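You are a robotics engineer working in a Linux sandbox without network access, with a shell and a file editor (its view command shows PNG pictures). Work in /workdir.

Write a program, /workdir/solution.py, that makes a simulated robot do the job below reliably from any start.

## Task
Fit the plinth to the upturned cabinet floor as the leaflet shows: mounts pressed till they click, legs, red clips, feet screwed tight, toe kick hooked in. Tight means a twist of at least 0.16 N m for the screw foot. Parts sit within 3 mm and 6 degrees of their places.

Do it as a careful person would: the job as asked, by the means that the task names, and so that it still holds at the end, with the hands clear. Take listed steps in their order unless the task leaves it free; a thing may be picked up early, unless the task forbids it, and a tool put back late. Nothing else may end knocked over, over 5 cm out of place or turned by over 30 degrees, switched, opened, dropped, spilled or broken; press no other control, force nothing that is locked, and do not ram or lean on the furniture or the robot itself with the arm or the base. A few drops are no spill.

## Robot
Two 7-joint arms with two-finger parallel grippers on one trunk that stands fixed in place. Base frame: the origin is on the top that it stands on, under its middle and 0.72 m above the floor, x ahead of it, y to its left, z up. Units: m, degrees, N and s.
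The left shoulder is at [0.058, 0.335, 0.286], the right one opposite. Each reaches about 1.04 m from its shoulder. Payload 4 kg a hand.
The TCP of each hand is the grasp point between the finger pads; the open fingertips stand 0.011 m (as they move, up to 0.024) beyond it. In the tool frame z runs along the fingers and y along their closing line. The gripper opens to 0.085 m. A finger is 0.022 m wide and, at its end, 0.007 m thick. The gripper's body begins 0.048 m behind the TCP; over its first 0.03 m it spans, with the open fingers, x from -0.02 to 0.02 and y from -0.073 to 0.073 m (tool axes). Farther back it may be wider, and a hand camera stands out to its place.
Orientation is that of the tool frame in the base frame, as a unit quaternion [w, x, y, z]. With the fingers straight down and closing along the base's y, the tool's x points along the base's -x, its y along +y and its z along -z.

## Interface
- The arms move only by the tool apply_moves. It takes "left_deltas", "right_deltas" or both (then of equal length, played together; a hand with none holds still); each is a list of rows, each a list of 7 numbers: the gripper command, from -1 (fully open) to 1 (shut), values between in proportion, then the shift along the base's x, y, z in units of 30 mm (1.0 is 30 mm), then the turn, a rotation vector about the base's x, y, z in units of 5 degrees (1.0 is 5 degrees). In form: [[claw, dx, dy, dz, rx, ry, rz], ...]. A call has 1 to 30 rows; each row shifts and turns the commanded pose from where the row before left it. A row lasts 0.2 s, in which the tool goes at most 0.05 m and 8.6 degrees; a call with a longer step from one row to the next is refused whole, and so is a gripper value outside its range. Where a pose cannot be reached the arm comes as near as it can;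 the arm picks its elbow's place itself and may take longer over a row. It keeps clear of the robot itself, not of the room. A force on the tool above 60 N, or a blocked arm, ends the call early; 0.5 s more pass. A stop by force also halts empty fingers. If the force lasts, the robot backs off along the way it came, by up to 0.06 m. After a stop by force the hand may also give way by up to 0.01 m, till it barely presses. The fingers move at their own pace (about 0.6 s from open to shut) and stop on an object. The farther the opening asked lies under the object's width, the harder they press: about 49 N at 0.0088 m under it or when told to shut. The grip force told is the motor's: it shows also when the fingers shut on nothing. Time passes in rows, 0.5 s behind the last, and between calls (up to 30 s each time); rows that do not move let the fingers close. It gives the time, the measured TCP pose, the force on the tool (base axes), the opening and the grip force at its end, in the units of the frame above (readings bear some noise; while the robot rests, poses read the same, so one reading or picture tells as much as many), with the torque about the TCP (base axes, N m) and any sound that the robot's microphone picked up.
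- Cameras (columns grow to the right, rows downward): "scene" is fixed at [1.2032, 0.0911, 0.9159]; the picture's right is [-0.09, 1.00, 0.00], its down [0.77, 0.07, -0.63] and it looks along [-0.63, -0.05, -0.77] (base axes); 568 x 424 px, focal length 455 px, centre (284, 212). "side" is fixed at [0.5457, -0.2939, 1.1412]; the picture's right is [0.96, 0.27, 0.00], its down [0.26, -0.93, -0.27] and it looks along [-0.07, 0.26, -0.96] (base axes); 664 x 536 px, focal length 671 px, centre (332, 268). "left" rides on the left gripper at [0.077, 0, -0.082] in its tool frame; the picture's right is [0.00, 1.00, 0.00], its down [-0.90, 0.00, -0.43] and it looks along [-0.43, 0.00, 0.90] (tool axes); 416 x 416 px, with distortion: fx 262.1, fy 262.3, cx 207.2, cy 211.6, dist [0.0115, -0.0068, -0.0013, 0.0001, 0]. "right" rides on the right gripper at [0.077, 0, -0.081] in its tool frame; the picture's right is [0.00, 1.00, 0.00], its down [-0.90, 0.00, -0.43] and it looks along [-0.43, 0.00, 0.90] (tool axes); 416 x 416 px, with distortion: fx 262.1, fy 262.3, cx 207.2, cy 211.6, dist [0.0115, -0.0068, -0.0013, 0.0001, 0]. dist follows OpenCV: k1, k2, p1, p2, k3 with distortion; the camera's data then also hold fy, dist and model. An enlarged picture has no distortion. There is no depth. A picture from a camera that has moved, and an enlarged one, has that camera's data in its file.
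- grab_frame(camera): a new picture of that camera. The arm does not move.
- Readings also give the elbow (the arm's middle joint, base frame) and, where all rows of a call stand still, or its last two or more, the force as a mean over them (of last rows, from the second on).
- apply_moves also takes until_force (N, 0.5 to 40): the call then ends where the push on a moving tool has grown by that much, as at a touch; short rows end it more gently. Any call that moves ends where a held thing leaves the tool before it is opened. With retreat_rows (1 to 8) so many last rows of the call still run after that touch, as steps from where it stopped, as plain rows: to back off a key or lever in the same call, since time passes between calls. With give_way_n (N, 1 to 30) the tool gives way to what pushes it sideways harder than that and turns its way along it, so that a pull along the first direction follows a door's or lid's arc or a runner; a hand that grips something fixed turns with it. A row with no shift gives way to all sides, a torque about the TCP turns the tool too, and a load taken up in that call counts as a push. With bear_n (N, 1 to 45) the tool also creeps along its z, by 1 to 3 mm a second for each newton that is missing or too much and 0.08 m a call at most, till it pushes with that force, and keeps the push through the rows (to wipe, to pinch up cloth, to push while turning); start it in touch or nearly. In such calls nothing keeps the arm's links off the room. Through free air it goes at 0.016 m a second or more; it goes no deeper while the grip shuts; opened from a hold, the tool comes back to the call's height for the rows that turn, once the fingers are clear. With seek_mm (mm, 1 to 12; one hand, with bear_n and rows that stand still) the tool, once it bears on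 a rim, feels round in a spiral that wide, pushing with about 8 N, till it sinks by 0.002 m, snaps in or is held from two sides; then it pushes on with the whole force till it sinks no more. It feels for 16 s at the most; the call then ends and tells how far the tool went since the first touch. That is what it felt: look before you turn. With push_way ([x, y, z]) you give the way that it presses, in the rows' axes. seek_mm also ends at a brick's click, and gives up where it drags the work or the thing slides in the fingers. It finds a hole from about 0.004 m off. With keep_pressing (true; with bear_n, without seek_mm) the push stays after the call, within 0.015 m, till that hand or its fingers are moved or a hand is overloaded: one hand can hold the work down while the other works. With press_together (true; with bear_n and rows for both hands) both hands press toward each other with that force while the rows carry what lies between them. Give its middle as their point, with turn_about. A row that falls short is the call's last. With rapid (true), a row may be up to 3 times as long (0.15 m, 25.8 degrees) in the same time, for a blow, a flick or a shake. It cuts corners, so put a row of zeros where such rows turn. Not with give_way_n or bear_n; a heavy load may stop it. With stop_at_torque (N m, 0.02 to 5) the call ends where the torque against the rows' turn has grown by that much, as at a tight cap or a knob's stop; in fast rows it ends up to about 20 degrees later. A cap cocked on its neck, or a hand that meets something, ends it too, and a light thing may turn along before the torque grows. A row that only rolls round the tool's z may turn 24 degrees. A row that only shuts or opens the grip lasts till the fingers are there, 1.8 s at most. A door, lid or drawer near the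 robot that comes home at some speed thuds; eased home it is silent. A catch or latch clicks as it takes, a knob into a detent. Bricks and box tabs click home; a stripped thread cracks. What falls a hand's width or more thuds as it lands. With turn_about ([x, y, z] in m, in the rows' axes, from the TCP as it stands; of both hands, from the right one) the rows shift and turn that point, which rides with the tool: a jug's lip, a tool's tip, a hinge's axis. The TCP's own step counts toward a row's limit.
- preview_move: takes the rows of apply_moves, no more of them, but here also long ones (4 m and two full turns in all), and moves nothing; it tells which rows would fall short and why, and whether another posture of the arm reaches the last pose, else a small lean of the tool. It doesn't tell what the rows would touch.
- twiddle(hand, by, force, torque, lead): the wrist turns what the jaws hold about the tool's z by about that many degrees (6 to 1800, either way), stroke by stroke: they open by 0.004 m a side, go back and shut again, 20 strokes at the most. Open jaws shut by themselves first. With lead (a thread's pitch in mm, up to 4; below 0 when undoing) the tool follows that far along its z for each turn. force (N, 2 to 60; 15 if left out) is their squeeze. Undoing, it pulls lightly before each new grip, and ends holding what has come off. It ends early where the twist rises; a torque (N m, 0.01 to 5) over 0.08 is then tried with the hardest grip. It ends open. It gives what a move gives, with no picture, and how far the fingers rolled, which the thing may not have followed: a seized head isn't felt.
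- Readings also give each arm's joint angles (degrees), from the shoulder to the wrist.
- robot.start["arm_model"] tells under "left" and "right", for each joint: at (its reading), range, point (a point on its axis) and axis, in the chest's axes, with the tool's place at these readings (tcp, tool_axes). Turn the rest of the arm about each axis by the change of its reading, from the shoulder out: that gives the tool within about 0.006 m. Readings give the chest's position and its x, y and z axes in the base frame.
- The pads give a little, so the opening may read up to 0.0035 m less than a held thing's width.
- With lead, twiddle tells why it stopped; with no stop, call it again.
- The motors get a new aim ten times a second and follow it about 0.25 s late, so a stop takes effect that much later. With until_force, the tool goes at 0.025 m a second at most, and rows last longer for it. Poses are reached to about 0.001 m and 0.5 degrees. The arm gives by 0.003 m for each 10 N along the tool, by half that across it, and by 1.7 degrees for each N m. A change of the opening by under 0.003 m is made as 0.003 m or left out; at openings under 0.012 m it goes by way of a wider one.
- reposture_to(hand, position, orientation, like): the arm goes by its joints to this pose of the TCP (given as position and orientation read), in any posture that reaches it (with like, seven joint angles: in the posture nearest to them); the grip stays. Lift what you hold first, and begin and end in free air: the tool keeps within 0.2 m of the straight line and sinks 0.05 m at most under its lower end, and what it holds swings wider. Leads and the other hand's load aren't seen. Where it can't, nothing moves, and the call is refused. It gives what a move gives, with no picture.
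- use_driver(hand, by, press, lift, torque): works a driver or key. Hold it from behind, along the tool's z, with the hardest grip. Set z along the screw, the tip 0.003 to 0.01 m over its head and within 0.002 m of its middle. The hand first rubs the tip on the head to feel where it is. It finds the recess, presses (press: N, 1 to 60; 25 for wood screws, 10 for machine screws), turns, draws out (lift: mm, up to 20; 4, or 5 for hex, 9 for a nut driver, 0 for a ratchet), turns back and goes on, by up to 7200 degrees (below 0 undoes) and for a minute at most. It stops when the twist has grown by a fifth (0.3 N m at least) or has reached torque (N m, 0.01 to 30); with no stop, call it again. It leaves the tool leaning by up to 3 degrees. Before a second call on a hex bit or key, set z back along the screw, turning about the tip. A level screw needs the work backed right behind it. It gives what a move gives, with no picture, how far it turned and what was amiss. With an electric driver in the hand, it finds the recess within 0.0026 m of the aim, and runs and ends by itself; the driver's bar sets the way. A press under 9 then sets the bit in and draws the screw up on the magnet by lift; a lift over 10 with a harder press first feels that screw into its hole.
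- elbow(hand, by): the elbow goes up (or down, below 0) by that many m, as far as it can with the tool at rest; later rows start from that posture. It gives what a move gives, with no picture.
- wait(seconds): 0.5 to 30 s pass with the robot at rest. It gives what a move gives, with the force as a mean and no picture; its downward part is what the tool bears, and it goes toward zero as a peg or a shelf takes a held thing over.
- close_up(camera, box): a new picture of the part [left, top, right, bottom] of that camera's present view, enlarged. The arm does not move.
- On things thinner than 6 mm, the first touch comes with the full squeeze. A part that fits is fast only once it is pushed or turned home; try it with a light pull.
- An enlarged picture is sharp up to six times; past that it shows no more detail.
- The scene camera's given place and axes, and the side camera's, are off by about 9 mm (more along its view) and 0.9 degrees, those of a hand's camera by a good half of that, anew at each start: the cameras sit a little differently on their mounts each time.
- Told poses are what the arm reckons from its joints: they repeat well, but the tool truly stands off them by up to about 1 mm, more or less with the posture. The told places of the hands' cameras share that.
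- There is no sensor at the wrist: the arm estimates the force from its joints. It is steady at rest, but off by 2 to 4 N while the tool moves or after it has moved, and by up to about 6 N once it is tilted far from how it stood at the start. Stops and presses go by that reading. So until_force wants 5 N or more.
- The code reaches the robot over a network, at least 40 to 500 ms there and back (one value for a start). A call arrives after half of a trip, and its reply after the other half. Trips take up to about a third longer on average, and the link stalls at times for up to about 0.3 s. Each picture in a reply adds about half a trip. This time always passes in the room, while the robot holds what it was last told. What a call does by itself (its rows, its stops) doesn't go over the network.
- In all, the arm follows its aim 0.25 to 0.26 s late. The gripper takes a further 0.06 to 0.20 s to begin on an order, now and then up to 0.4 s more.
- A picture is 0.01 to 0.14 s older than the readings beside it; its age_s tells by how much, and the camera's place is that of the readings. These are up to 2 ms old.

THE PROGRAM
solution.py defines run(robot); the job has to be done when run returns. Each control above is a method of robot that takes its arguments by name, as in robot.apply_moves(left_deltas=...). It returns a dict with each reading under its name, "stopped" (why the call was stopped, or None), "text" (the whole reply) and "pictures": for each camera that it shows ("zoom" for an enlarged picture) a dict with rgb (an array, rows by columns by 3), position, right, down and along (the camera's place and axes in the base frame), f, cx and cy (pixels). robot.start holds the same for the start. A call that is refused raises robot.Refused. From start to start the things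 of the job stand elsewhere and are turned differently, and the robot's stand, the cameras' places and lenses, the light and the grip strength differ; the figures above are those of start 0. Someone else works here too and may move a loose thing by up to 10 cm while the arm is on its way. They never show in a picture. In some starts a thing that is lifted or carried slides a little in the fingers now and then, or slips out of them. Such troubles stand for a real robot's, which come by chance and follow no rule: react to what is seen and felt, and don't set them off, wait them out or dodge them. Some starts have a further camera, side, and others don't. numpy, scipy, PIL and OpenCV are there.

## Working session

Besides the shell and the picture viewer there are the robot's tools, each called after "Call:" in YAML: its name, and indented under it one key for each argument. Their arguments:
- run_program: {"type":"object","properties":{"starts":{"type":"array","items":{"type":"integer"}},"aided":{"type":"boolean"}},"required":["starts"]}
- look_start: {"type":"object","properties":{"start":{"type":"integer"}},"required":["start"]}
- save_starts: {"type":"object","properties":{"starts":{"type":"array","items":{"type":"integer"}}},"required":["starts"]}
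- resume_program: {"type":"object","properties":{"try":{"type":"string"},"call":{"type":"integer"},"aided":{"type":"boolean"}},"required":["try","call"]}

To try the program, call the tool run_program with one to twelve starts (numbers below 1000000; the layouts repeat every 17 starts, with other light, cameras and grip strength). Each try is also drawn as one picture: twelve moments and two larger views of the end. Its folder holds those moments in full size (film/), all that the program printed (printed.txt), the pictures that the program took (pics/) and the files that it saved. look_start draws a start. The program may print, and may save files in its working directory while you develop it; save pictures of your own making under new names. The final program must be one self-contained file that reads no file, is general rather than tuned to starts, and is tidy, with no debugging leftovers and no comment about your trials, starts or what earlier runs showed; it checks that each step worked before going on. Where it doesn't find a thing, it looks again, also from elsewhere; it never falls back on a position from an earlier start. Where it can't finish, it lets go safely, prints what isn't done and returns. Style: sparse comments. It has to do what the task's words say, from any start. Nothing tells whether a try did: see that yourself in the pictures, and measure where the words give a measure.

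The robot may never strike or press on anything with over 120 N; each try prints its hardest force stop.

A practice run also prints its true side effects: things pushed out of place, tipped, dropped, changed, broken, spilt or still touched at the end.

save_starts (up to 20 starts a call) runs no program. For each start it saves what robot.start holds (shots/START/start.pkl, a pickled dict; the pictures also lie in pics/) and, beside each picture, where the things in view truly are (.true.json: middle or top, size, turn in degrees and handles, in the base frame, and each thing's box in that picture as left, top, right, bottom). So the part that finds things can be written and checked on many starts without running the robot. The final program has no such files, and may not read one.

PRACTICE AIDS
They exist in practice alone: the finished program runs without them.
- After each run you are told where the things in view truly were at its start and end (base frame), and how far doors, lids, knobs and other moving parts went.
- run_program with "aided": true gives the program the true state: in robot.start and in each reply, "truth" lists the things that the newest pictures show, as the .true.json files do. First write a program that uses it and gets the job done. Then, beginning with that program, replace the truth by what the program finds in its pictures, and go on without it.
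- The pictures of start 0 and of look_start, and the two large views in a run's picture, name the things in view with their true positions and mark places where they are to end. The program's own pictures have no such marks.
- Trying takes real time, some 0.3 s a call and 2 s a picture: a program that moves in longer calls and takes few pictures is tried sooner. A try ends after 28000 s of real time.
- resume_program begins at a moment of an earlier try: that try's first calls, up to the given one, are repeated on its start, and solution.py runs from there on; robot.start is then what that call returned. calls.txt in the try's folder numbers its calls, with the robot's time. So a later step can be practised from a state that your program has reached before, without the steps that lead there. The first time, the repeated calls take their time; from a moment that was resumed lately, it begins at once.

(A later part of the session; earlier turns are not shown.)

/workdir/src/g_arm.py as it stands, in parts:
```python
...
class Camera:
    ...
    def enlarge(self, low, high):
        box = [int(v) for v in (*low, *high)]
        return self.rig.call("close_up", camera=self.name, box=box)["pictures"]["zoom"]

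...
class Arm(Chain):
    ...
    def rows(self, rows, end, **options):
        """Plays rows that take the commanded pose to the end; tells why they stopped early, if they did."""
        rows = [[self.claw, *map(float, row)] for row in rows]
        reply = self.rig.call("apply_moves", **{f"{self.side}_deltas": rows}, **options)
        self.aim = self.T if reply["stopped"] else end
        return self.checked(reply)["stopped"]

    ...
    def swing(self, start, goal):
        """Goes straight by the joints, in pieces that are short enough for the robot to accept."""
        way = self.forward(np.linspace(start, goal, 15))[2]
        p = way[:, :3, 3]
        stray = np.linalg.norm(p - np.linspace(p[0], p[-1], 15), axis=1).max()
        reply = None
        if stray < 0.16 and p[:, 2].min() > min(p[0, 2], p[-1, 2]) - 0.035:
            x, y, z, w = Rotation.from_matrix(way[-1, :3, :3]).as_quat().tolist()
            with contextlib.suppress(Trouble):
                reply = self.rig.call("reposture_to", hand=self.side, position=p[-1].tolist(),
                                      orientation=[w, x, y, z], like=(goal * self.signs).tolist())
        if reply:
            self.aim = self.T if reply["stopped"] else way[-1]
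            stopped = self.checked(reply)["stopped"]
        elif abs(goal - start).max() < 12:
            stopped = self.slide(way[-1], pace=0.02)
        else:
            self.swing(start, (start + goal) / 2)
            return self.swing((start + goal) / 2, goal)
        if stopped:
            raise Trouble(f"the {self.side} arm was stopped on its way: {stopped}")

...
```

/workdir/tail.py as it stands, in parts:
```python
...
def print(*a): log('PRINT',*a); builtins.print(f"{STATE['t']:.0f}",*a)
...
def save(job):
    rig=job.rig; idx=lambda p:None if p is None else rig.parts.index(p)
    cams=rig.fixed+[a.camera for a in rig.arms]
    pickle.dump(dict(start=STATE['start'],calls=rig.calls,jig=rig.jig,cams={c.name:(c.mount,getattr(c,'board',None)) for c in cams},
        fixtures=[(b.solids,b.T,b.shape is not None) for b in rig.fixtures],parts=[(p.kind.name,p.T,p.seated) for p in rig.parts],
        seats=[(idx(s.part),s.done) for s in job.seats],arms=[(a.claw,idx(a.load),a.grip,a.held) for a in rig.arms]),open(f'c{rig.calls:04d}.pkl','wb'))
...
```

Call:
run_program:
  starts: [100,101,102,103,104,105,108,109]

```text
start 100: the program ran to its end; ended at 2141 s after 731 calls; force stops 0; side effects: none; picture: runs/029_start100/film.png
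truly, at the start (base frame, m): square plinth leg middle [0.569, 0.216, 0.056], turned 45.0 degrees; square plinth leg middle [0.768, 0.119, 0.056], turned -161.0 degrees; square plinth leg middle [0.527, 0.279, 0.056], turned 131.0 degrees; square plinth leg middle [0.517, 0.334, 0.042], turned 60.0 degrees; toe kick clip middle [0.726, 0.068, 0.022], turned 104.0 degrees; toe kick clip middle [0.638, 0.173, 0.022], turned -29.0 degrees; toe kick middle [0.383, 0.105, 0.063], turned 45.0 degrees; leg mount middle [0.25, -0.359, 0.032], turned -63.0 degrees; leg mount middle [0.378, -0.244, 0.034], turned 45.0 degrees; leg mount middle [0.115, -0.087, 0.016], turned -168.0 degrees; leg mount middle [0.18, -0.017, 0.021], turned 25.0 degrees; screw foot middle [0.124, -0.229, 0.028], turned 155.0 degrees; screw foot middle [0.284, -0.152, 0.028], turned 134.0 degrees; screw foot middle [0.733, 0.192, 0.028], turned -151.0 degrees; screw foot middle [0.826, 0.282, 0.028], turned 119.0 degrees; upturned cabinet floor middle [0.499, -0.011, 0.023], turned 45.0 degrees
truly, at the end (base frame, m): square plinth leg middle [0.534, 0.116, 0.079], turned 46.0 degrees; square plinth leg middle [0.371, -0.046, 0.079], turned -134.0 degrees; square plinth leg middle [0.612, 0.038, 0.079], turned 134.0 degrees; square plinth leg middle [0.449, -0.124, 0.079], turned 44.0 degrees; toe kick clip middle [0.456, -0.132, 0.064], turned 44.0 degrees; toe kick clip middle [0.619, 0.03, 0.064], turned 44.0 degrees; toe kick middle [0.559, -0.072, 0.081], turned 45.0 degrees; leg mount middle [0.612, 0.038, 0.038], turned 45.0 degrees; leg mount middle [0.449, -0.124, 0.038], turned 45.0 degrees; leg mount middle [0.371, -0.046, 0.038], turned -135.0 degrees; leg mount middle [0.534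, 0.116, 0.038], turned -135.0 degrees; screw foot middle [0.449, -0.124, 0.121], turned -165.0 degrees; screw foot middle [0.371, -0.046, 0.121], turned 163.0 degrees; screw foot middle [0.612, 0.038, 0.121], turned -165.0 degrees; screw foot middle [0.534, 0.116, 0.121], turned 151.0 degrees
Trying again: the right hand missed the clip.
Trying again: the left hand missed the foot.

start 101: the program ran to its end; ended at 1652 s after 586 calls; force stops 0; side effects: none; picture: runs/029_start101/film.png
truly, at the start (base frame, m): square plinth leg middle [0.569, 0.216, 0.056], turned 45.0 degrees; square plinth leg middle [0.511, 0.33, 0.042], turned -32.0 degrees; square plinth leg middle [0.694, 0.437, 0.042], turned -37.0 degrees; square plinth leg middle [0.563, 0.297, 0.056], turned -62.0 degrees; toe kick clip middle [0.652, 0.128, 0.022], turned 148.0 degrees; toe kick clip middle [0.815, 0.208, 0.022], turned 169.0 degrees; toe kick middle [0.383, 0.105, 0.063], turned 45.0 degrees; leg mount middle [0.216, -0.418, 0.018], turned 135.0 degrees; leg mount middle [0.378, -0.244, 0.034], turned 45.0 degrees; leg mount middle [0.197, -0.205, 0.032], turned 148.0 degrees; leg mount middle [0.141, -0.039, 0.016], turned 66.0 degrees; screw foot middle [0.088, -0.165, 0.028], turned 112.0 degrees; screw foot middle [0.305, -0.106, 0.028], turned 169.0 degrees; screw foot middle [0.697, 0.24, 0.028], turned 18.0 degrees; screw foot middle [0.757, 0.378, 0.014], turned -4.0 degrees; plinth leaflet middle [0.226, 0.253, 0.133], turned 41.0 degrees
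truly, at the end (base frame, m): square plinth leg middle [0.535, 0.116, 0.079], turned 45.0 degrees; square plinth leg middle [0.371, -0.045, 0.079], turned -45.0 degrees; square plinth leg middle [0.612, 0.038, 0.079], turned -46.0 degrees; square plinth leg middle [0.449, -0.124, 0.079], turned -135.0 degrees; toe kick clip middle [0.456, -0.132, 0.064], turned 44.0 degrees; toe kick clip middle [0.619, 0.031, 0.064], turned 44.0 degrees; toe kick middle [0.558, -0.072, 0.081], turned 45.0 degrees; leg mount middle [0.535, 0.116, 0.038], turned 45.0 degrees; leg mount middle [0.449, -0.123, 0.038], turned 45.0 degrees; leg mount middle [0.371, -0.045, 0.038], turned -135.0 degrees; leg mount middle [0.612, 0.038, 0.038], turned -135.0 degrees; screw foot middle [0.612, 0.038, 0.121], turned -32.0 degrees; screw foot middle [0.449, -0.124, 0.121], turned 164.0 degrees; screw foot middle [0.371, -0.045, 0.121], turned 104.0 degrees; screw foot middle [0.535, 0.116, 0.121], turned 151.0 degrees

start 102: the program ran to its end; ended at 1912 s after 784 calls; force stops 0; side effects: none; picture: runs/029_start102/film.png
truly, at the start (base frame, m): square plinth leg middle [0.569, 0.216, 0.056], turned 45.0 degrees; square plinth leg middle [0.736, 0.465, 0.013], turned 59.0 degrees; square plinth leg middle [0.826, 0.198, 0.056], turned 126.0 degrees; square plinth leg middle [0.653, 0.126, 0.056], turned 151.0 degrees; toe kick clip middle [0.834, 0.321, 0.008], turned -22.0 degrees; toe kick clip middle [0.754, 0.386, 0.016], turned 130.0 degrees; toe kick middle [0.383, 0.105, 0.063], turned 45.0 degrees; leg mount middle [0.18, -0.298, 0.032], turned 133.0 degrees; leg mount middle [0.235, -0.38, 0.023], turned -154.0 degrees; leg mount middle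 [0.247, -0.255, 0.034], turned 45.0 degrees; leg mount middle [0.113, -0.116, 0.023], turned 169.0 degrees; screw foot middle [0.107, -0.231, 0.028], turned 160.0 degrees; screw foot middle [0.214, -0.098, 0.028], turned 173.0 degrees; screw foot middle [0.73, 0.209, 0.028], turned 102.0 degrees; screw foot middle [0.832, 0.101, 0.014], turned -74.0 degrees; upturned cabinet floor middle [0.499, -0.011, 0.023], turned 45.0 degrees
truly, at the end (base frame, m): square plinth leg middle [0.535, 0.117, 0.079], turned 46.0 degrees; square plinth leg middle [0.371, -0.045, 0.079], turned -45.0 degrees; square plinth leg middle [0.449, -0.123, 0.079], turned 44.0 degrees; square plinth leg middle [0.612, 0.038, 0.079], turned 134.0 degrees; toe kick clip middle [0.619, 0.031, 0.064], turned 44.0 degrees; toe kick clip middle [0.456, -0.131, 0.064], turned 44.0 degrees; toe kick middle [0.559, -0.071, 0.081], turned 45.0 degrees; leg mount middle [0.612, 0.038, 0.038], turned -135.0 degrees; leg mount middle [0.535, 0.117, 0.038], turned -135.0 degrees; leg mount middle [0.449, -0.123, 0.038], turned 45.0 degrees; leg mount middle [0.371, -0.045, 0.038], turned -136.0 degrees; screw foot middle [0.535, 0.117, 0.121], turned -16.0 degrees; screw foot middle [0.612, 0.038, 0.121], turned -17.0 degrees; screw foot middle [0.449, -0.123, 0.121], turned -166.0 degrees; screw foot middle [0.371, -0.045, 0.121], turned 29.0 degrees
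Trying again: the left hand missed the clip.
Trying again: the left hand missed the clip.
Trying again: the left hand missed the clip.

start 103: the program ran to its end; ended at 1969 s after 680 calls; force stops 0; side effects: none; picture: runs/029_start103/film.png
truly, at the start (base frame, m): square plinth leg middle [0.569, 0.216, 0.056], turned 45.0 degrees; square plinth leg middle [0.831, 0.21, 0.056], turned -26.0 degrees; square plinth leg middle [0.754, 0.426, 0.013], turned 132.0 degrees; square plinth leg middle [0.651, 0.401, 0.056], turned -65.0 degrees; toe kick clip middle [0.759, 0.031, 0.015], turned -54.0 degrees; toe kick clip middle [0.548, 0.285, 0.022], turned 21.0 degrees; toe kick middle [0.353, 0.125, 0.049], turned -134.0 degrees; leg mount middle [0.143, -0.069, 0.019], turned 117.0 degrees; leg mount middle [0.409, -0.192, 0.03], turned 152.0 degrees; leg mount middle [0.175, -0.279, 0.032], turned 131.0 degrees; leg mount middle [0.318, -0.184, 0.034], turned 45.0 degrees; screw foot middle [0.182, -0.003, 0.014], turned -56.0 degrees; screw foot middle [0.184, -0.184, 0.028], turned -130.0 degrees; screw foot middle [0.679, 0.245, 0.028], turned -58.0 degrees; screw foot middle [0.689, 0.088, 0.028], turned 118.0 degrees; plinth leaflet middle [0.206, 0.236, 0.133], turned 47.0 degrees
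truly, at the end (base frame, m): square plinth leg middle [0.535, 0.117, 0.079], turned 46.0 degrees; square plinth leg middle [0.612, 0.039, 0.079], turned -46.0 degrees; square plinth leg middle [0.449, -0.123, 0.079], turned 133.0 degrees; square plinth leg middle [0.371, -0.045, 0.079], turned -134.0 degrees; toe kick clip middle [0.619, 0.031, 0.064], turned 44.0 degrees; toe kick clip middle [0.456, -0.131, 0.064], turned 43.0 degrees; toe kick middle [0.558, -0.072, 0.081], turned 45.0 degrees; leg mount middle [0.535, 0.116, 0.038], turned -135.0 degrees; leg mount middle [0.612, 0.038, 0.038], turned -135.0 degrees; leg mount middle [0.449, -0.123, 0.038], turned 45.0 degrees; leg mount middle [0.371, -0.045, 0.038], turned 45.0 degrees; screw foot middle [0.535, 0.117, 0.121], turned -178.0 degrees; screw foot middle [0.449, -0.123, 0.121], turned 73.0 degrees; screw foot middle [0.612, 0.039, 0.121], turned -1.0 degrees; screw foot middle [0.371, -0.045, 0.121], turned -150.0 degrees
Trying again: the left hand missed the mount.

start 104: the program ran to its end; ended at 1677 s after 596 calls; force stops 0; side effects: none; picture: runs/029_start104/film.png
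truly, at the start (base frame, m): square plinth leg middle [0.569, 0.216, 0.056], turned 45.0 degrees; square plinth leg middle [0.646, 0.148, 0.056], turned 155.0 degrees; square plinth leg middle [0.83, 0.205, 0.056], turned 55.0 degrees; square plinth leg middle [0.549, 0.402, 0.013], turned -136.0 degrees; toe kick clip middle [0.526, 0.278, 0.022], turned 57.0 degrees; toe kick clip middle [0.631, 0.387, 0.022], turned -14.0 degrees; toe kick middle [0.383, 0.105, 0.063], turned 45.0 degrees; leg mount middle [0.141, -0.255, 0.032], turned -98.0 degrees; leg mount middle [0.443, -0.219, 0.03], turned 144.0 degrees; leg mount middle [0.192, -0.329, 0.024], turned 56.0 degrees; leg mount middle [0.276, -0.135, 0.032], turned 60.0 degrees; screw foot middle [0.117, -0.158, 0.028], turned -139.0 degrees; screw foot middle [0.161, -0.095, 0.028], turned 100.0 degrees; screw foot middle [0.7, 0.219, 0.028], turned 45.0 degrees; screw foot middle [0.817, 0.081, 0.014], turned -93.0 degrees; upturned cabinet floor middle [0.499, -0.011, 0.023], turned 45.0 degrees
truly, at the end (base frame, m): square plinth leg middle [0.535, 0.116, 0.079], turned 45.0 degrees; square plinth leg middle [0.612, 0.038, 0.079], turned 134.0 degrees; square plinth leg middle [0.449, -0.124, 0.079], turned -46.0 degrees; square plinth leg middle [0.371, -0.045, 0.079], turned 135.0 degrees; toe kick clip middle [0.62, 0.03, 0.064], turned 44.0 degrees; toe kick clip middle [0.456, -0.132, 0.064], turned 44.0 degrees; toe kick middle [0.559, -0.072, 0.081], turned 45.0 degrees; leg mount middle [0.535, 0.116, 0.038], turned -135.0 degrees; leg mount middle [0.449, -0.124, 0.038], turned 45.0 degrees; leg mount middle [0.612, 0.038, 0.038], turned -135.0 degrees; leg mount middle [0.371, -0.045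, 0.038], turned 45.0 degrees; screw foot middle [0.371, -0.045, 0.121], turned -104.0 degrees; screw foot middle [0.449, -0.124, 0.121], turned -92.0 degrees; screw foot middle [0.612, 0.038, 0.121], turned 9.0 degrees; screw foot middle [0.535, 0.116, 0.121], turned -74.0 degrees

start 105: the program ran to its end; ended at 2031 s after 721 calls; force stops 0; side effects: none; picture: runs/029_start105/film.png
truly, at the start (base frame, m): square plinth leg middle [0.569, 0.216, 0.056], turned 45.0 degrees; square plinth leg middle [0.631, 0.365, 0.056], turned 130.0 degrees; square plinth leg middle [0.531, 0.355, 0.013], turned -113.0 degrees; square plinth leg middle [0.668, 0.397, 0.056], turned -98.0 degrees; toe kick clip middle [0.768, 0.038, 0.016], turned -12.0 degrees; toe kick clip middle [0.757, 0.157, 0.022], turned 104.0 degrees; toe kick middle [0.383, 0.105, 0.063], turned 45.0 degrees; leg mount middle [0.114, -0.251, 0.024], turned 52.0 degrees; leg mount middle [0.074, -0.157, 0.023], turned 118.0 degrees; leg mount middle [0.188, -0.022, 0.016], turned -142.0 degrees; leg mount middle [0.175, -0.292, 0.032], turned -59.0 degrees; screw foot middle [0.267, -0.111, 0.028], turned -165.0 degrees; screw foot middle [0.174, -0.429, 0.014], turned 19.0 degrees; screw foot middle [0.7, 0.219, 0.028], turned 45.0 degrees; screw foot middle [0.812, 0.231, 0.028], turned 138.0 degrees; plinth leaflet middle [0.272, 0.265, 0.133], turned 53.0 degrees
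truly, at the end (base frame, m): square plinth leg middle [0.535, 0.117, 0.079], turned 46.0 degrees; square plinth leg middle [0.449, -0.123, 0.079], turned 43.0 degrees; square plinth leg middle [0.371, -0.045, 0.079], turned 45.0 degrees; square plinth leg middle [0.612, 0.039, 0.079], turned -136.0 degrees; toe kick clip middle [0.62, 0.031, 0.064], turned 44.0 degrees; toe kick clip middle [0.456, -0.131, 0.064], turned 43.0 degrees; toe kick middle [0.559, -0.072, 0.081], turned 45.0 degrees; leg mount middle [0.371, -0.045, 0.038], turned 45.0 degrees; leg mount middle [0.449, -0.123, 0.038], turned -135.0 degrees; leg mount middle [0.535, 0.117, 0.038], turned -135.0 degrees; leg mount middle [0.612, 0.038, 0.038], turned 45.0 degrees; screw foot middle [0.449, -0.123, 0.121], turned -17.0 degrees; screw foot middle [0.371, -0.045, 0.121], turned -102.0 degrees; screw foot middle [0.612, 0.039, 0.121], turned 90.0 degrees; screw foot middle [0.535, 0.117, 0.121], turned 152.0 degrees
Trying again: the left hand missed the mount.

start 108: the program ran to its end; ended at 1785 s after 673 calls; force stops 0; side effects: none; picture: runs/029_start108/film.png
truly, at the start (base frame, m): square plinth leg middle [0.569, 0.216, 0.056], turned 45.0 degrees; square plinth leg middle [0.713, 0.162, 0.056], turned 33.0 degrees; square plinth leg middle [0.669, 0.129, 0.056], turned 97.0 degrees; square plinth leg middle [0.636, 0.395, 0.056], turned -132.0 degrees; toe kick clip middle [0.558, 0.311, 0.022], turned -54.0 degrees; toe kick clip middle [0.843, 0.234, 0.022], turned -31.0 degrees; toe kick middle [0.383, 0.105, 0.063], turned 45.0 degrees; leg mount middle [0.257, -0.376, 0.032], turned 94.0 degrees; leg mount middle [0.378, -0.244,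 0.034], turned 45.0 degrees; leg mount middle [0.206, -0.206, 0.03], turned -136.0 degrees; leg mount middle [0.318, -0.184, 0.034], turned 45.0 degrees; screw foot middle [0.066, -0.069, 0.014], turned -57.0 degrees; screw foot middle [0.245, -0.081, 0.028], turned -61.0 degrees; screw foot middle [0.69, 0.229, 0.028], turned 108.0 degrees; screw foot middle [0.468, 0.305, 0.014], turned 120.0 degrees; plinth leaflet middle [0.222, 0.245, 0.133], turned 47.0 degrees
truly, at the end (base frame, m): square plinth leg middle [0.535, 0.116, 0.079], turned 45.0 degrees; square plinth leg middle [0.449, -0.124, 0.079], turned 43.0 degrees; square plinth leg middle [0.612, 0.038, 0.079], turned 45.0 degrees; square plinth leg middle [0.371, -0.045, 0.079], turned 135.0 degrees; toe kick clip middle [0.619, 0.03, 0.064], turned 44.0 degrees; toe kick clip middle [0.456, -0.131, 0.064], turned 43.0 degrees; toe kick middle [0.559, -0.072, 0.081], turned 45.0 degrees; leg mount middle [0.612, 0.038, 0.038], turned -135.0 degrees; leg mount middle [0.535, 0.116, 0.038], turned 45.0 degrees; leg mount middle [0.371, -0.045, 0.038], turned -135.0 degrees; leg mount middle [0.449, -0.124, 0.038], turned 45.0 degrees; screw foot middle [0.535, 0.116, 0.121], turned 143.0 degrees; screw foot middle [0.371, -0.045, 0.121], turned -60.0 degrees; screw foot middle [0.612, 0.038, 0.121], turned 151.0 degrees; screw foot middle [0.449, -0.124, 0.121], turned -20.0 degrees
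Trying again: the leg slipped out of the left hand.

start 109: the program ran to its end; ended at 1740 s after 623 calls; force stops 0; side effects: none; picture: runs/029_start109/film.png
truly, at the start (base frame, m): square plinth leg middle [0.45, 0.255, 0.056], turned 90.0 degrees; square plinth leg middle [0.726, 0.397, 0.042], turned -137.0 degrees; square plinth leg middle [0.403, 0.336, 0.056], turned -56.0 degrees; square plinth leg middle [0.294, 0.302, 0.013], turned -95.0 degrees; toe kick clip middle [0.383, 0.404, 0.022], turned 29.0 degrees; toe kick clip middle [0.665, 0.339, 0.022], turned -28.0 degrees; toe kick middle [0.396, 0.045, 0.063], turned 90.0 degrees; leg mount middle [0.509, -0.383, 0.03], turned 121.0 degrees; leg mount middle [0.64, -0.205, 0.034], turned 90.0 degrees; leg mount middle [0.406, -0.358, 0.032], turned -8.0 degrees; leg mount middle [0.499, -0.173, 0.03], turned 118.0 degrees; screw foot middle [0.633, -0.389, 0.028], turned -1.0 degrees; screw foot middle [0.385, -0.153, 0.028], turned -9.0 degrees; screw foot middle [0.505, 0.392, 0.028], turned -179.0 degrees; screw foot middle [0.585, 0.546, 0.014], turned -164.0 degrees; upturned cabinet floor middle [0.56, 0.045, 0.023], turned 90.0 degrees
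truly, at the end (base frame, m): square plinth leg middle [0.495, 0.161, 0.079], turned 91.0 degrees; square plinth leg middle [0.605, 0.161, 0.079], turned 179.0 degrees; square plinth leg middle [0.605, -0.069, 0.079], turned -90.0 degrees; square plinth leg middle [0.495, -0.069, 0.079], turned -179.0 degrees; toe kick clip middle [0.615, -0.07, 0.064], turned 90.0 degrees; toe kick clip middle [0.616, 0.161, 0.064], turned 89.0 degrees; toe kick middle [0.646, 0.045, 0.081], turned 90.0 degrees; leg mount middle [0.605, 0.161, 0.038], turned -90.0 degrees; leg mount middle [0.605, -0.069, 0.038], turned 90.0 degrees; leg mount middle [0.495, -0.069, 0.038], turned 90.0 degrees; leg mount middle [0.495, 0.161, 0.038], turned -90.0 degrees; screw foot middle [0.605, -0.069, 0.121], turned 93.0 degrees; screw foot middle [0.495, -0.069, 0.121], turned 1.0 degrees; screw foot middle [0.605, 0.161, 0.121], turned -154.0 degrees; screw foot middle [0.495, 0.161, 0.121], turned 0.0 degrees; painted trim middle [0.37, 0.86, 0.189], turned -90.0 degrees
```

```bash
cd /workdir; cmp solution.py clean_028.py && cmp solution.py runs/029_start108/solution.py && echo same; for d in runs/028_* runs/029_*; do echo "$d: $(tr '\n' ' ' < $d/printed.txt)"; done; grep -n "open(\|pickle\|truth\|import " solution.py; grep -n "#" solution.py
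```

```text
same
runs/028_start89: Trying again: the left hand missed the foot. 
runs/028_start93: 
runs/028_start94: 
runs/028_start95: Trying again: the left hand missed the foot. Trying again: the left hand missed the foot. 
runs/028_start96: 
runs/028_start97: Trying again: the left hand missed the clip. 
runs/028_start98: 
runs/028_start99: Trying again: the left hand missed the foot. 
runs/029_start100: Trying again: the right hand missed the clip. Trying again: the left hand missed the foot. 
runs/029_start101: 
runs/029_start102: Trying again: the left hand missed the clip. Trying again: the left hand missed the clip. Trying again: the left hand missed the clip. 
runs/029_start103: Trying again: the left hand missed the mount. 
runs/029_start104: 
runs/029_start105: Trying again: the left hand missed the mount. 
runs/029_start108: Trying again: the leg slipped out of the left hand. 
runs/029_start109: 
2:import collections
3:import contextlib
4:import functools
5:import heapq
6:import itertools
8:import cv2
9:import numpy as np
10:from scipy.optimize import least_squares
11:from scipy.spatial.transform import Rotation
25:# ---------------------------------------------------------------- geometry
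79:# ---------------------------------------------------------------- shapes (mm)
165:# ---------------------------------------------------------------- pictures
318:# ---------------------------------------------------------------- kinematics
393:# ---------------------------------------------------------------- solids (given in mm)
466:# ---------------------------------------------------------------- the gripper
504:# ---------------------------------------------------------------- the jig, from the middle of the floor
518:# ---------------------------------------------------------------- the parts, each upright about its own middle
624:# ---------------------------------------------------------------- cameras and arms
715:    # ---- where the arm has room
824:    # ---- moving
1033:# ---------------------------------------------------------------- the floor, and the cameras measured by it
1140:# ---------------------------------------------------------------- finding things by their colour and outline
1394:# ---------------------------------------------------------------- choosing grasps
1620:# ---------------------------------------------------------------- keeping track of the parts
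1739:            return False  # its own hand sees it only edge-on
1763:# ---------------------------------------------------------------- the job
1790:    # ---- taking
1887:    # ---- fitting
1973:            # Once in, a part that binds is pushed on: pulling it back would draw out the part under it.
2053:    # ---- checking
2084:    # ---- the whole
```

View /workdir/runs/029_start108/film.png

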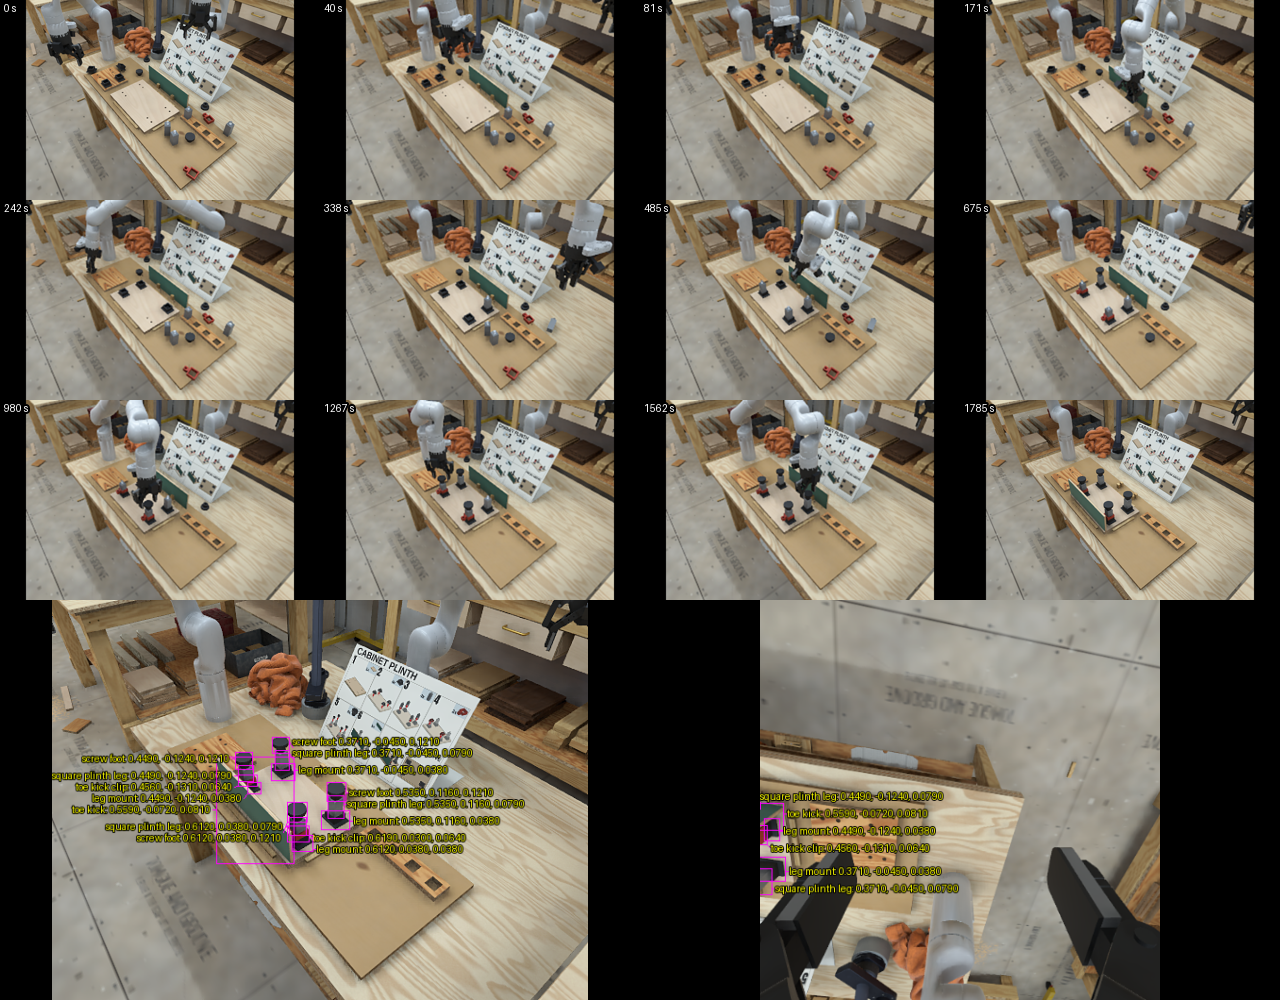

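```bash
cd /workdir && cat mt.py; ls runs/029_start102/pics | grep png | wc -l; awk '{print $1,$2,$4}' runs/029_start102/calls.txt | awk '$2>600 && $2<1100' | tr '\n' ';' | sed 's/close_up/C/g; s/apply_moves/M/g; s/reposture_to/R/g; s/wait/W/g' | fold -w 220; echo; ls runs/029_start102/pics | head -6; ls runs/029_start102/film
```

```text
import sys,glob
from PIL import Image, ImageDraw
run=sys.argv[1]; cols=int(sys.argv[2]); size=int(sys.argv[3])
fs=[]
for a in sys.argv[4:]:
    if '-' in a:
        lo,hi=map(int,a.split('-')); fs+=[f for f in sorted(glob.glob(f'runs/{run}/pics/*.png'),key=lambda f:int(f.split('/')[-1].split('_')[0])) if lo<=int(f.split('/')[-1].split('_')[0])<=hi]
    else: fs+=glob.glob(f'runs/{run}/pics/{int(a):03d}_*.png')
W=Image.new('RGB',(size*cols,size*((len(fs)+cols-1)//cols)))
for k,f in enumerate(fs):
    i=Image.open(f).convert('RGB'); i.thumbnail((size,size))
    W.paste(i,((k%cols)*size,(k//cols)*size)); ImageDraw.Draw(W).text(((k%cols)*size+3,(k//cols)*size+3),f.split('/')[-1],fill=(255,255,0))
W.save('v/a.png')
290
385 601.0 R;386 602.1 W;387 602.2 C;388 602.5 C;389 602.7 C;390 602.9 C;391 603.1 C;392 603.4 C;393 603.6 C;394 603.9 C;395 604.1 C;396 604.4 C;397 604.7 C;398 604.9 C;399 605.2 C;400 605.5 C;401 605.8 C;402 606.1 C;403 
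606.4 C;404 606.7 C;405 607.0 C;406 607.3 C;407 607.6 C;408 607.9 C;409 618.4 R;410 619.5 W;411 620.4 M;412 620.5 C;413 621.4 M;414 625.0 M;415 626.8 M;416 628.0 M;417 629.4 M;418 634.8 R;419 639.3 R;420 640.5 W;421 640.
6 C;422 640.8 C;423 641.0 C;424 641.2 C;425 651.7 R;426 652.8 W;427 652.9 C;428 653.1 C;429 653.4 C;430 653.6 C;431 658.0 R;432 659.2 W;433 662.3 R;434 665.4 R;435 666.5 W;436 668.5 M;437 668.6 C;438 668.8 C;439 669.0 C;
440 669.2 C;441 669.4 C;442 669.7 C;443 669.9 C;444 670.2 C;445 670.4 C;446 670.7 C;447 670.9 C;448 671.1 C;449 671.4 C;450 671.6 C;451 671.9 C;452 672.1 C;453 672.4 C;454 672.6 C;455 672.9 C;456 673.1 C;457 673.4 C;458 
673.7 C;459 681.0 R;460 684.0 R;461 685.1 W;462 688.4 R;463 689.6 W;464 690.4 M;465 690.5 C;466 691.5 M;467 695.1 M;468 696.7 M;469 698.6 M;470 700.2 M;471 702.7 R;472 703.9 W;473 704.0 C;474 704.2 C;475 704.4 C;476 704.
6 C;477 710.5 R;478 711.6 W;479 711.7 C;480 711.9 C;481 712.1 C;482 712.3 C;483 716.4 R;484 717.5 W;485 717.7 C;486 717.9 C;487 718.1 C;488 718.3 C;489 718.5 C;490 718.7 C;491 718.9 C;492 719.2 C;493 719.4 C;494 719.6 C;
495 719.9 C;496 720.1 C;497 720.4 C;498 720.7 C;499 720.9 C;500 721.2 C;501 721.4 C;502 721.7 C;503 721.9 C;504 722.2 C;505 722.4 C;506 722.7 C;507 729.7 R;508 730.9 W;509 732.1 M;510 732.2 C;511 733.2 M;512 736.8 M;513 
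738.5 M;514 742.8 M;515 742.9 C;516 747.9 R;517 750.6 R;518 753.4 R;519 760.8 R;520 761.9 W;521 762.0 C;522 763.1 M;523 765.8 M;524 766.9 W;525 767.0 C;526 773.9 M;527 775.0 M;528 776.3 M;529 777.5 M;530 777.6 C;531 783.
8 R;532 785.7 R;533 786.9 W;534 787.9 M;535 788.0 C;536 789.0 M;537 792.8 M;538 794.5 M;539 797.9 M;540 798.0 C;541 800.7 R;542 808.0 R;543 809.1 W;544 809.2 C;545 810.2 M;546 812.6 M;547 813.7 W;548 813.9 C;549 816.8 M;
550 822.0 M;551 823.0 M;552 824.2 M;553 825.4 M;554 825.5 C;555 830.1 R;556 831.3 W;557 834.2 R;558 835.3 W;559 836.6 M;560 836.7 C;561 838.0 M;562 840.5 M;563 904.9 twiddle;564 964.5 twiddle;565 1004.6 twiddle;566 1005.
6 M;567 1006.4 M;568 1007.9 M;569 1008.0 C;570 1016.1 R;571 1017.3 W;572 1020.3 R;573 1021.4 W;574 1022.5 M;575 1022.6 C;576 1023.5 M;577 1027.4 M;578 1029.1 M;579 1032.5 M;580 1032.7 C;581 1037.4 R;582 1043.0 R;583 1044
.1 W;584 1044.2 C;585 1045.2 M;586 1047.5 M;587 1048.6 W;588 1048.7 C;589 1051.6 M;590 1056.6 M;591 1058.0 M;592 1059.2 M;593 1060.4 M;594 1060.5 C;595 1064.8 R;596 1065.9 W;597 1069.2 R;598 1070.4 W;599 1071.2 M;600 107
1.3 C;601 1072.5 M;602 1074.9 M;
000_left.json
000_left.png
000_right.json
000_right.png
000_scene.json
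000_scene.png
00_0s.png
01_38s.png
02_96s.png
03_174s.png
04_244s.png
05_406s.png
06_563s.png
07_905s.png
08_1070s.png
09_1308s.png
10_1702s.png
11_1912s.png
```

```bash
cd /workdir && python3 - <<'E'
import glob,re
pics=sorted((f for f in glob.glob('runs/029_start102/pics/*.png') if '/000_' not in f),key=lambda f:int(f.split('/')[-1].split('_')[0]))
calls=[l.split() for l in open('runs/029_start102/calls.txt') if l.strip() and l.split()[0].isdigit()]
cu=[c for c in calls if c[-1]=='close_up']
print(len(pics),len(cu))
single=[]
idx={int(c[0]):c[-1] for c in calls}
for c,f in zip(cu,pics):
    n=int(c[0])
    if 300<n<535 and idx.get(n-1)!='close_up' and idx.get(n+1)!='close_up': single.append((n,c[1],f))
from PIL import Image, ImageDraw
size=260; cols=5
W=Image.new('RGB',(size*cols,size*((len(single)+cols-1)//cols)))
for k,(n,t,f) in enumerate(single):
    i=Image.open(f).convert('RGB'); i.thumbnail((size,size)); W.paste(i,((k%cols)*size,(k//cols)*size)); ImageDraw.Draw(W).text(((k%cols)*size+3,(k//cols)*size+3),f'{n} {t}s',fill=(255,255,0))
W.save('v/a.png'); print(single)
E
```

```text
286 286
[(303, '450.4', 'runs/029_start102/pics/338_zoom.png'), (308, '460.3', 'runs/029_start102/pics/344_zoom.png'), (312, '479.3', 'runs/029_start102/pics/349_zoom.png'), (316, '485.8', 'runs/029_start102/pics/353_zoom.png'), (326, '501.5', 'runs/029_start102/pics/363_zoom.png'), (329, '506.9', 'runs/029_start102/pics/367_zoom.png'), (333, '511.4', 'runs/029_start102/pics/371_zoom.png'), (338, '519.4', 'runs/029_start102/pics/376_zoom.png'), (344, '532.1', 'runs/029_start102/pics/382_zoom.png'), (349, '542.4', 'runs/029_start102/pics/388_zoom.png'), (353, '550.7', 'runs/029_start102/pics/392_zoom.png'), (357, '555.7', 'runs/029_start102/pics/396_zoom.png'), (362, '566.3', 'runs/029_start102/pics/402_zoom.png'),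 (367, '575.0', 'runs/029_start102/pics/407_zoom.png'), (412, '620.5', 'runs/029_start102/pics/453_zoom.png'), (465, '690.5', 'runs/029_start102/pics/508_zoom.png'), (510, '732.2', 'runs/029_start102/pics/554_zoom.png'), (515, '742.9', 'runs/029_start102/pics/560_zoom.png'), (521, '762.0', 'runs/029_start102/pics/566_zoom.png'), (525, '767.0', 'runs/029_start102/pics/570_zoom.png'), (530, '777.6', 'runs/029_start102/pics/576_zoom.png')]
```

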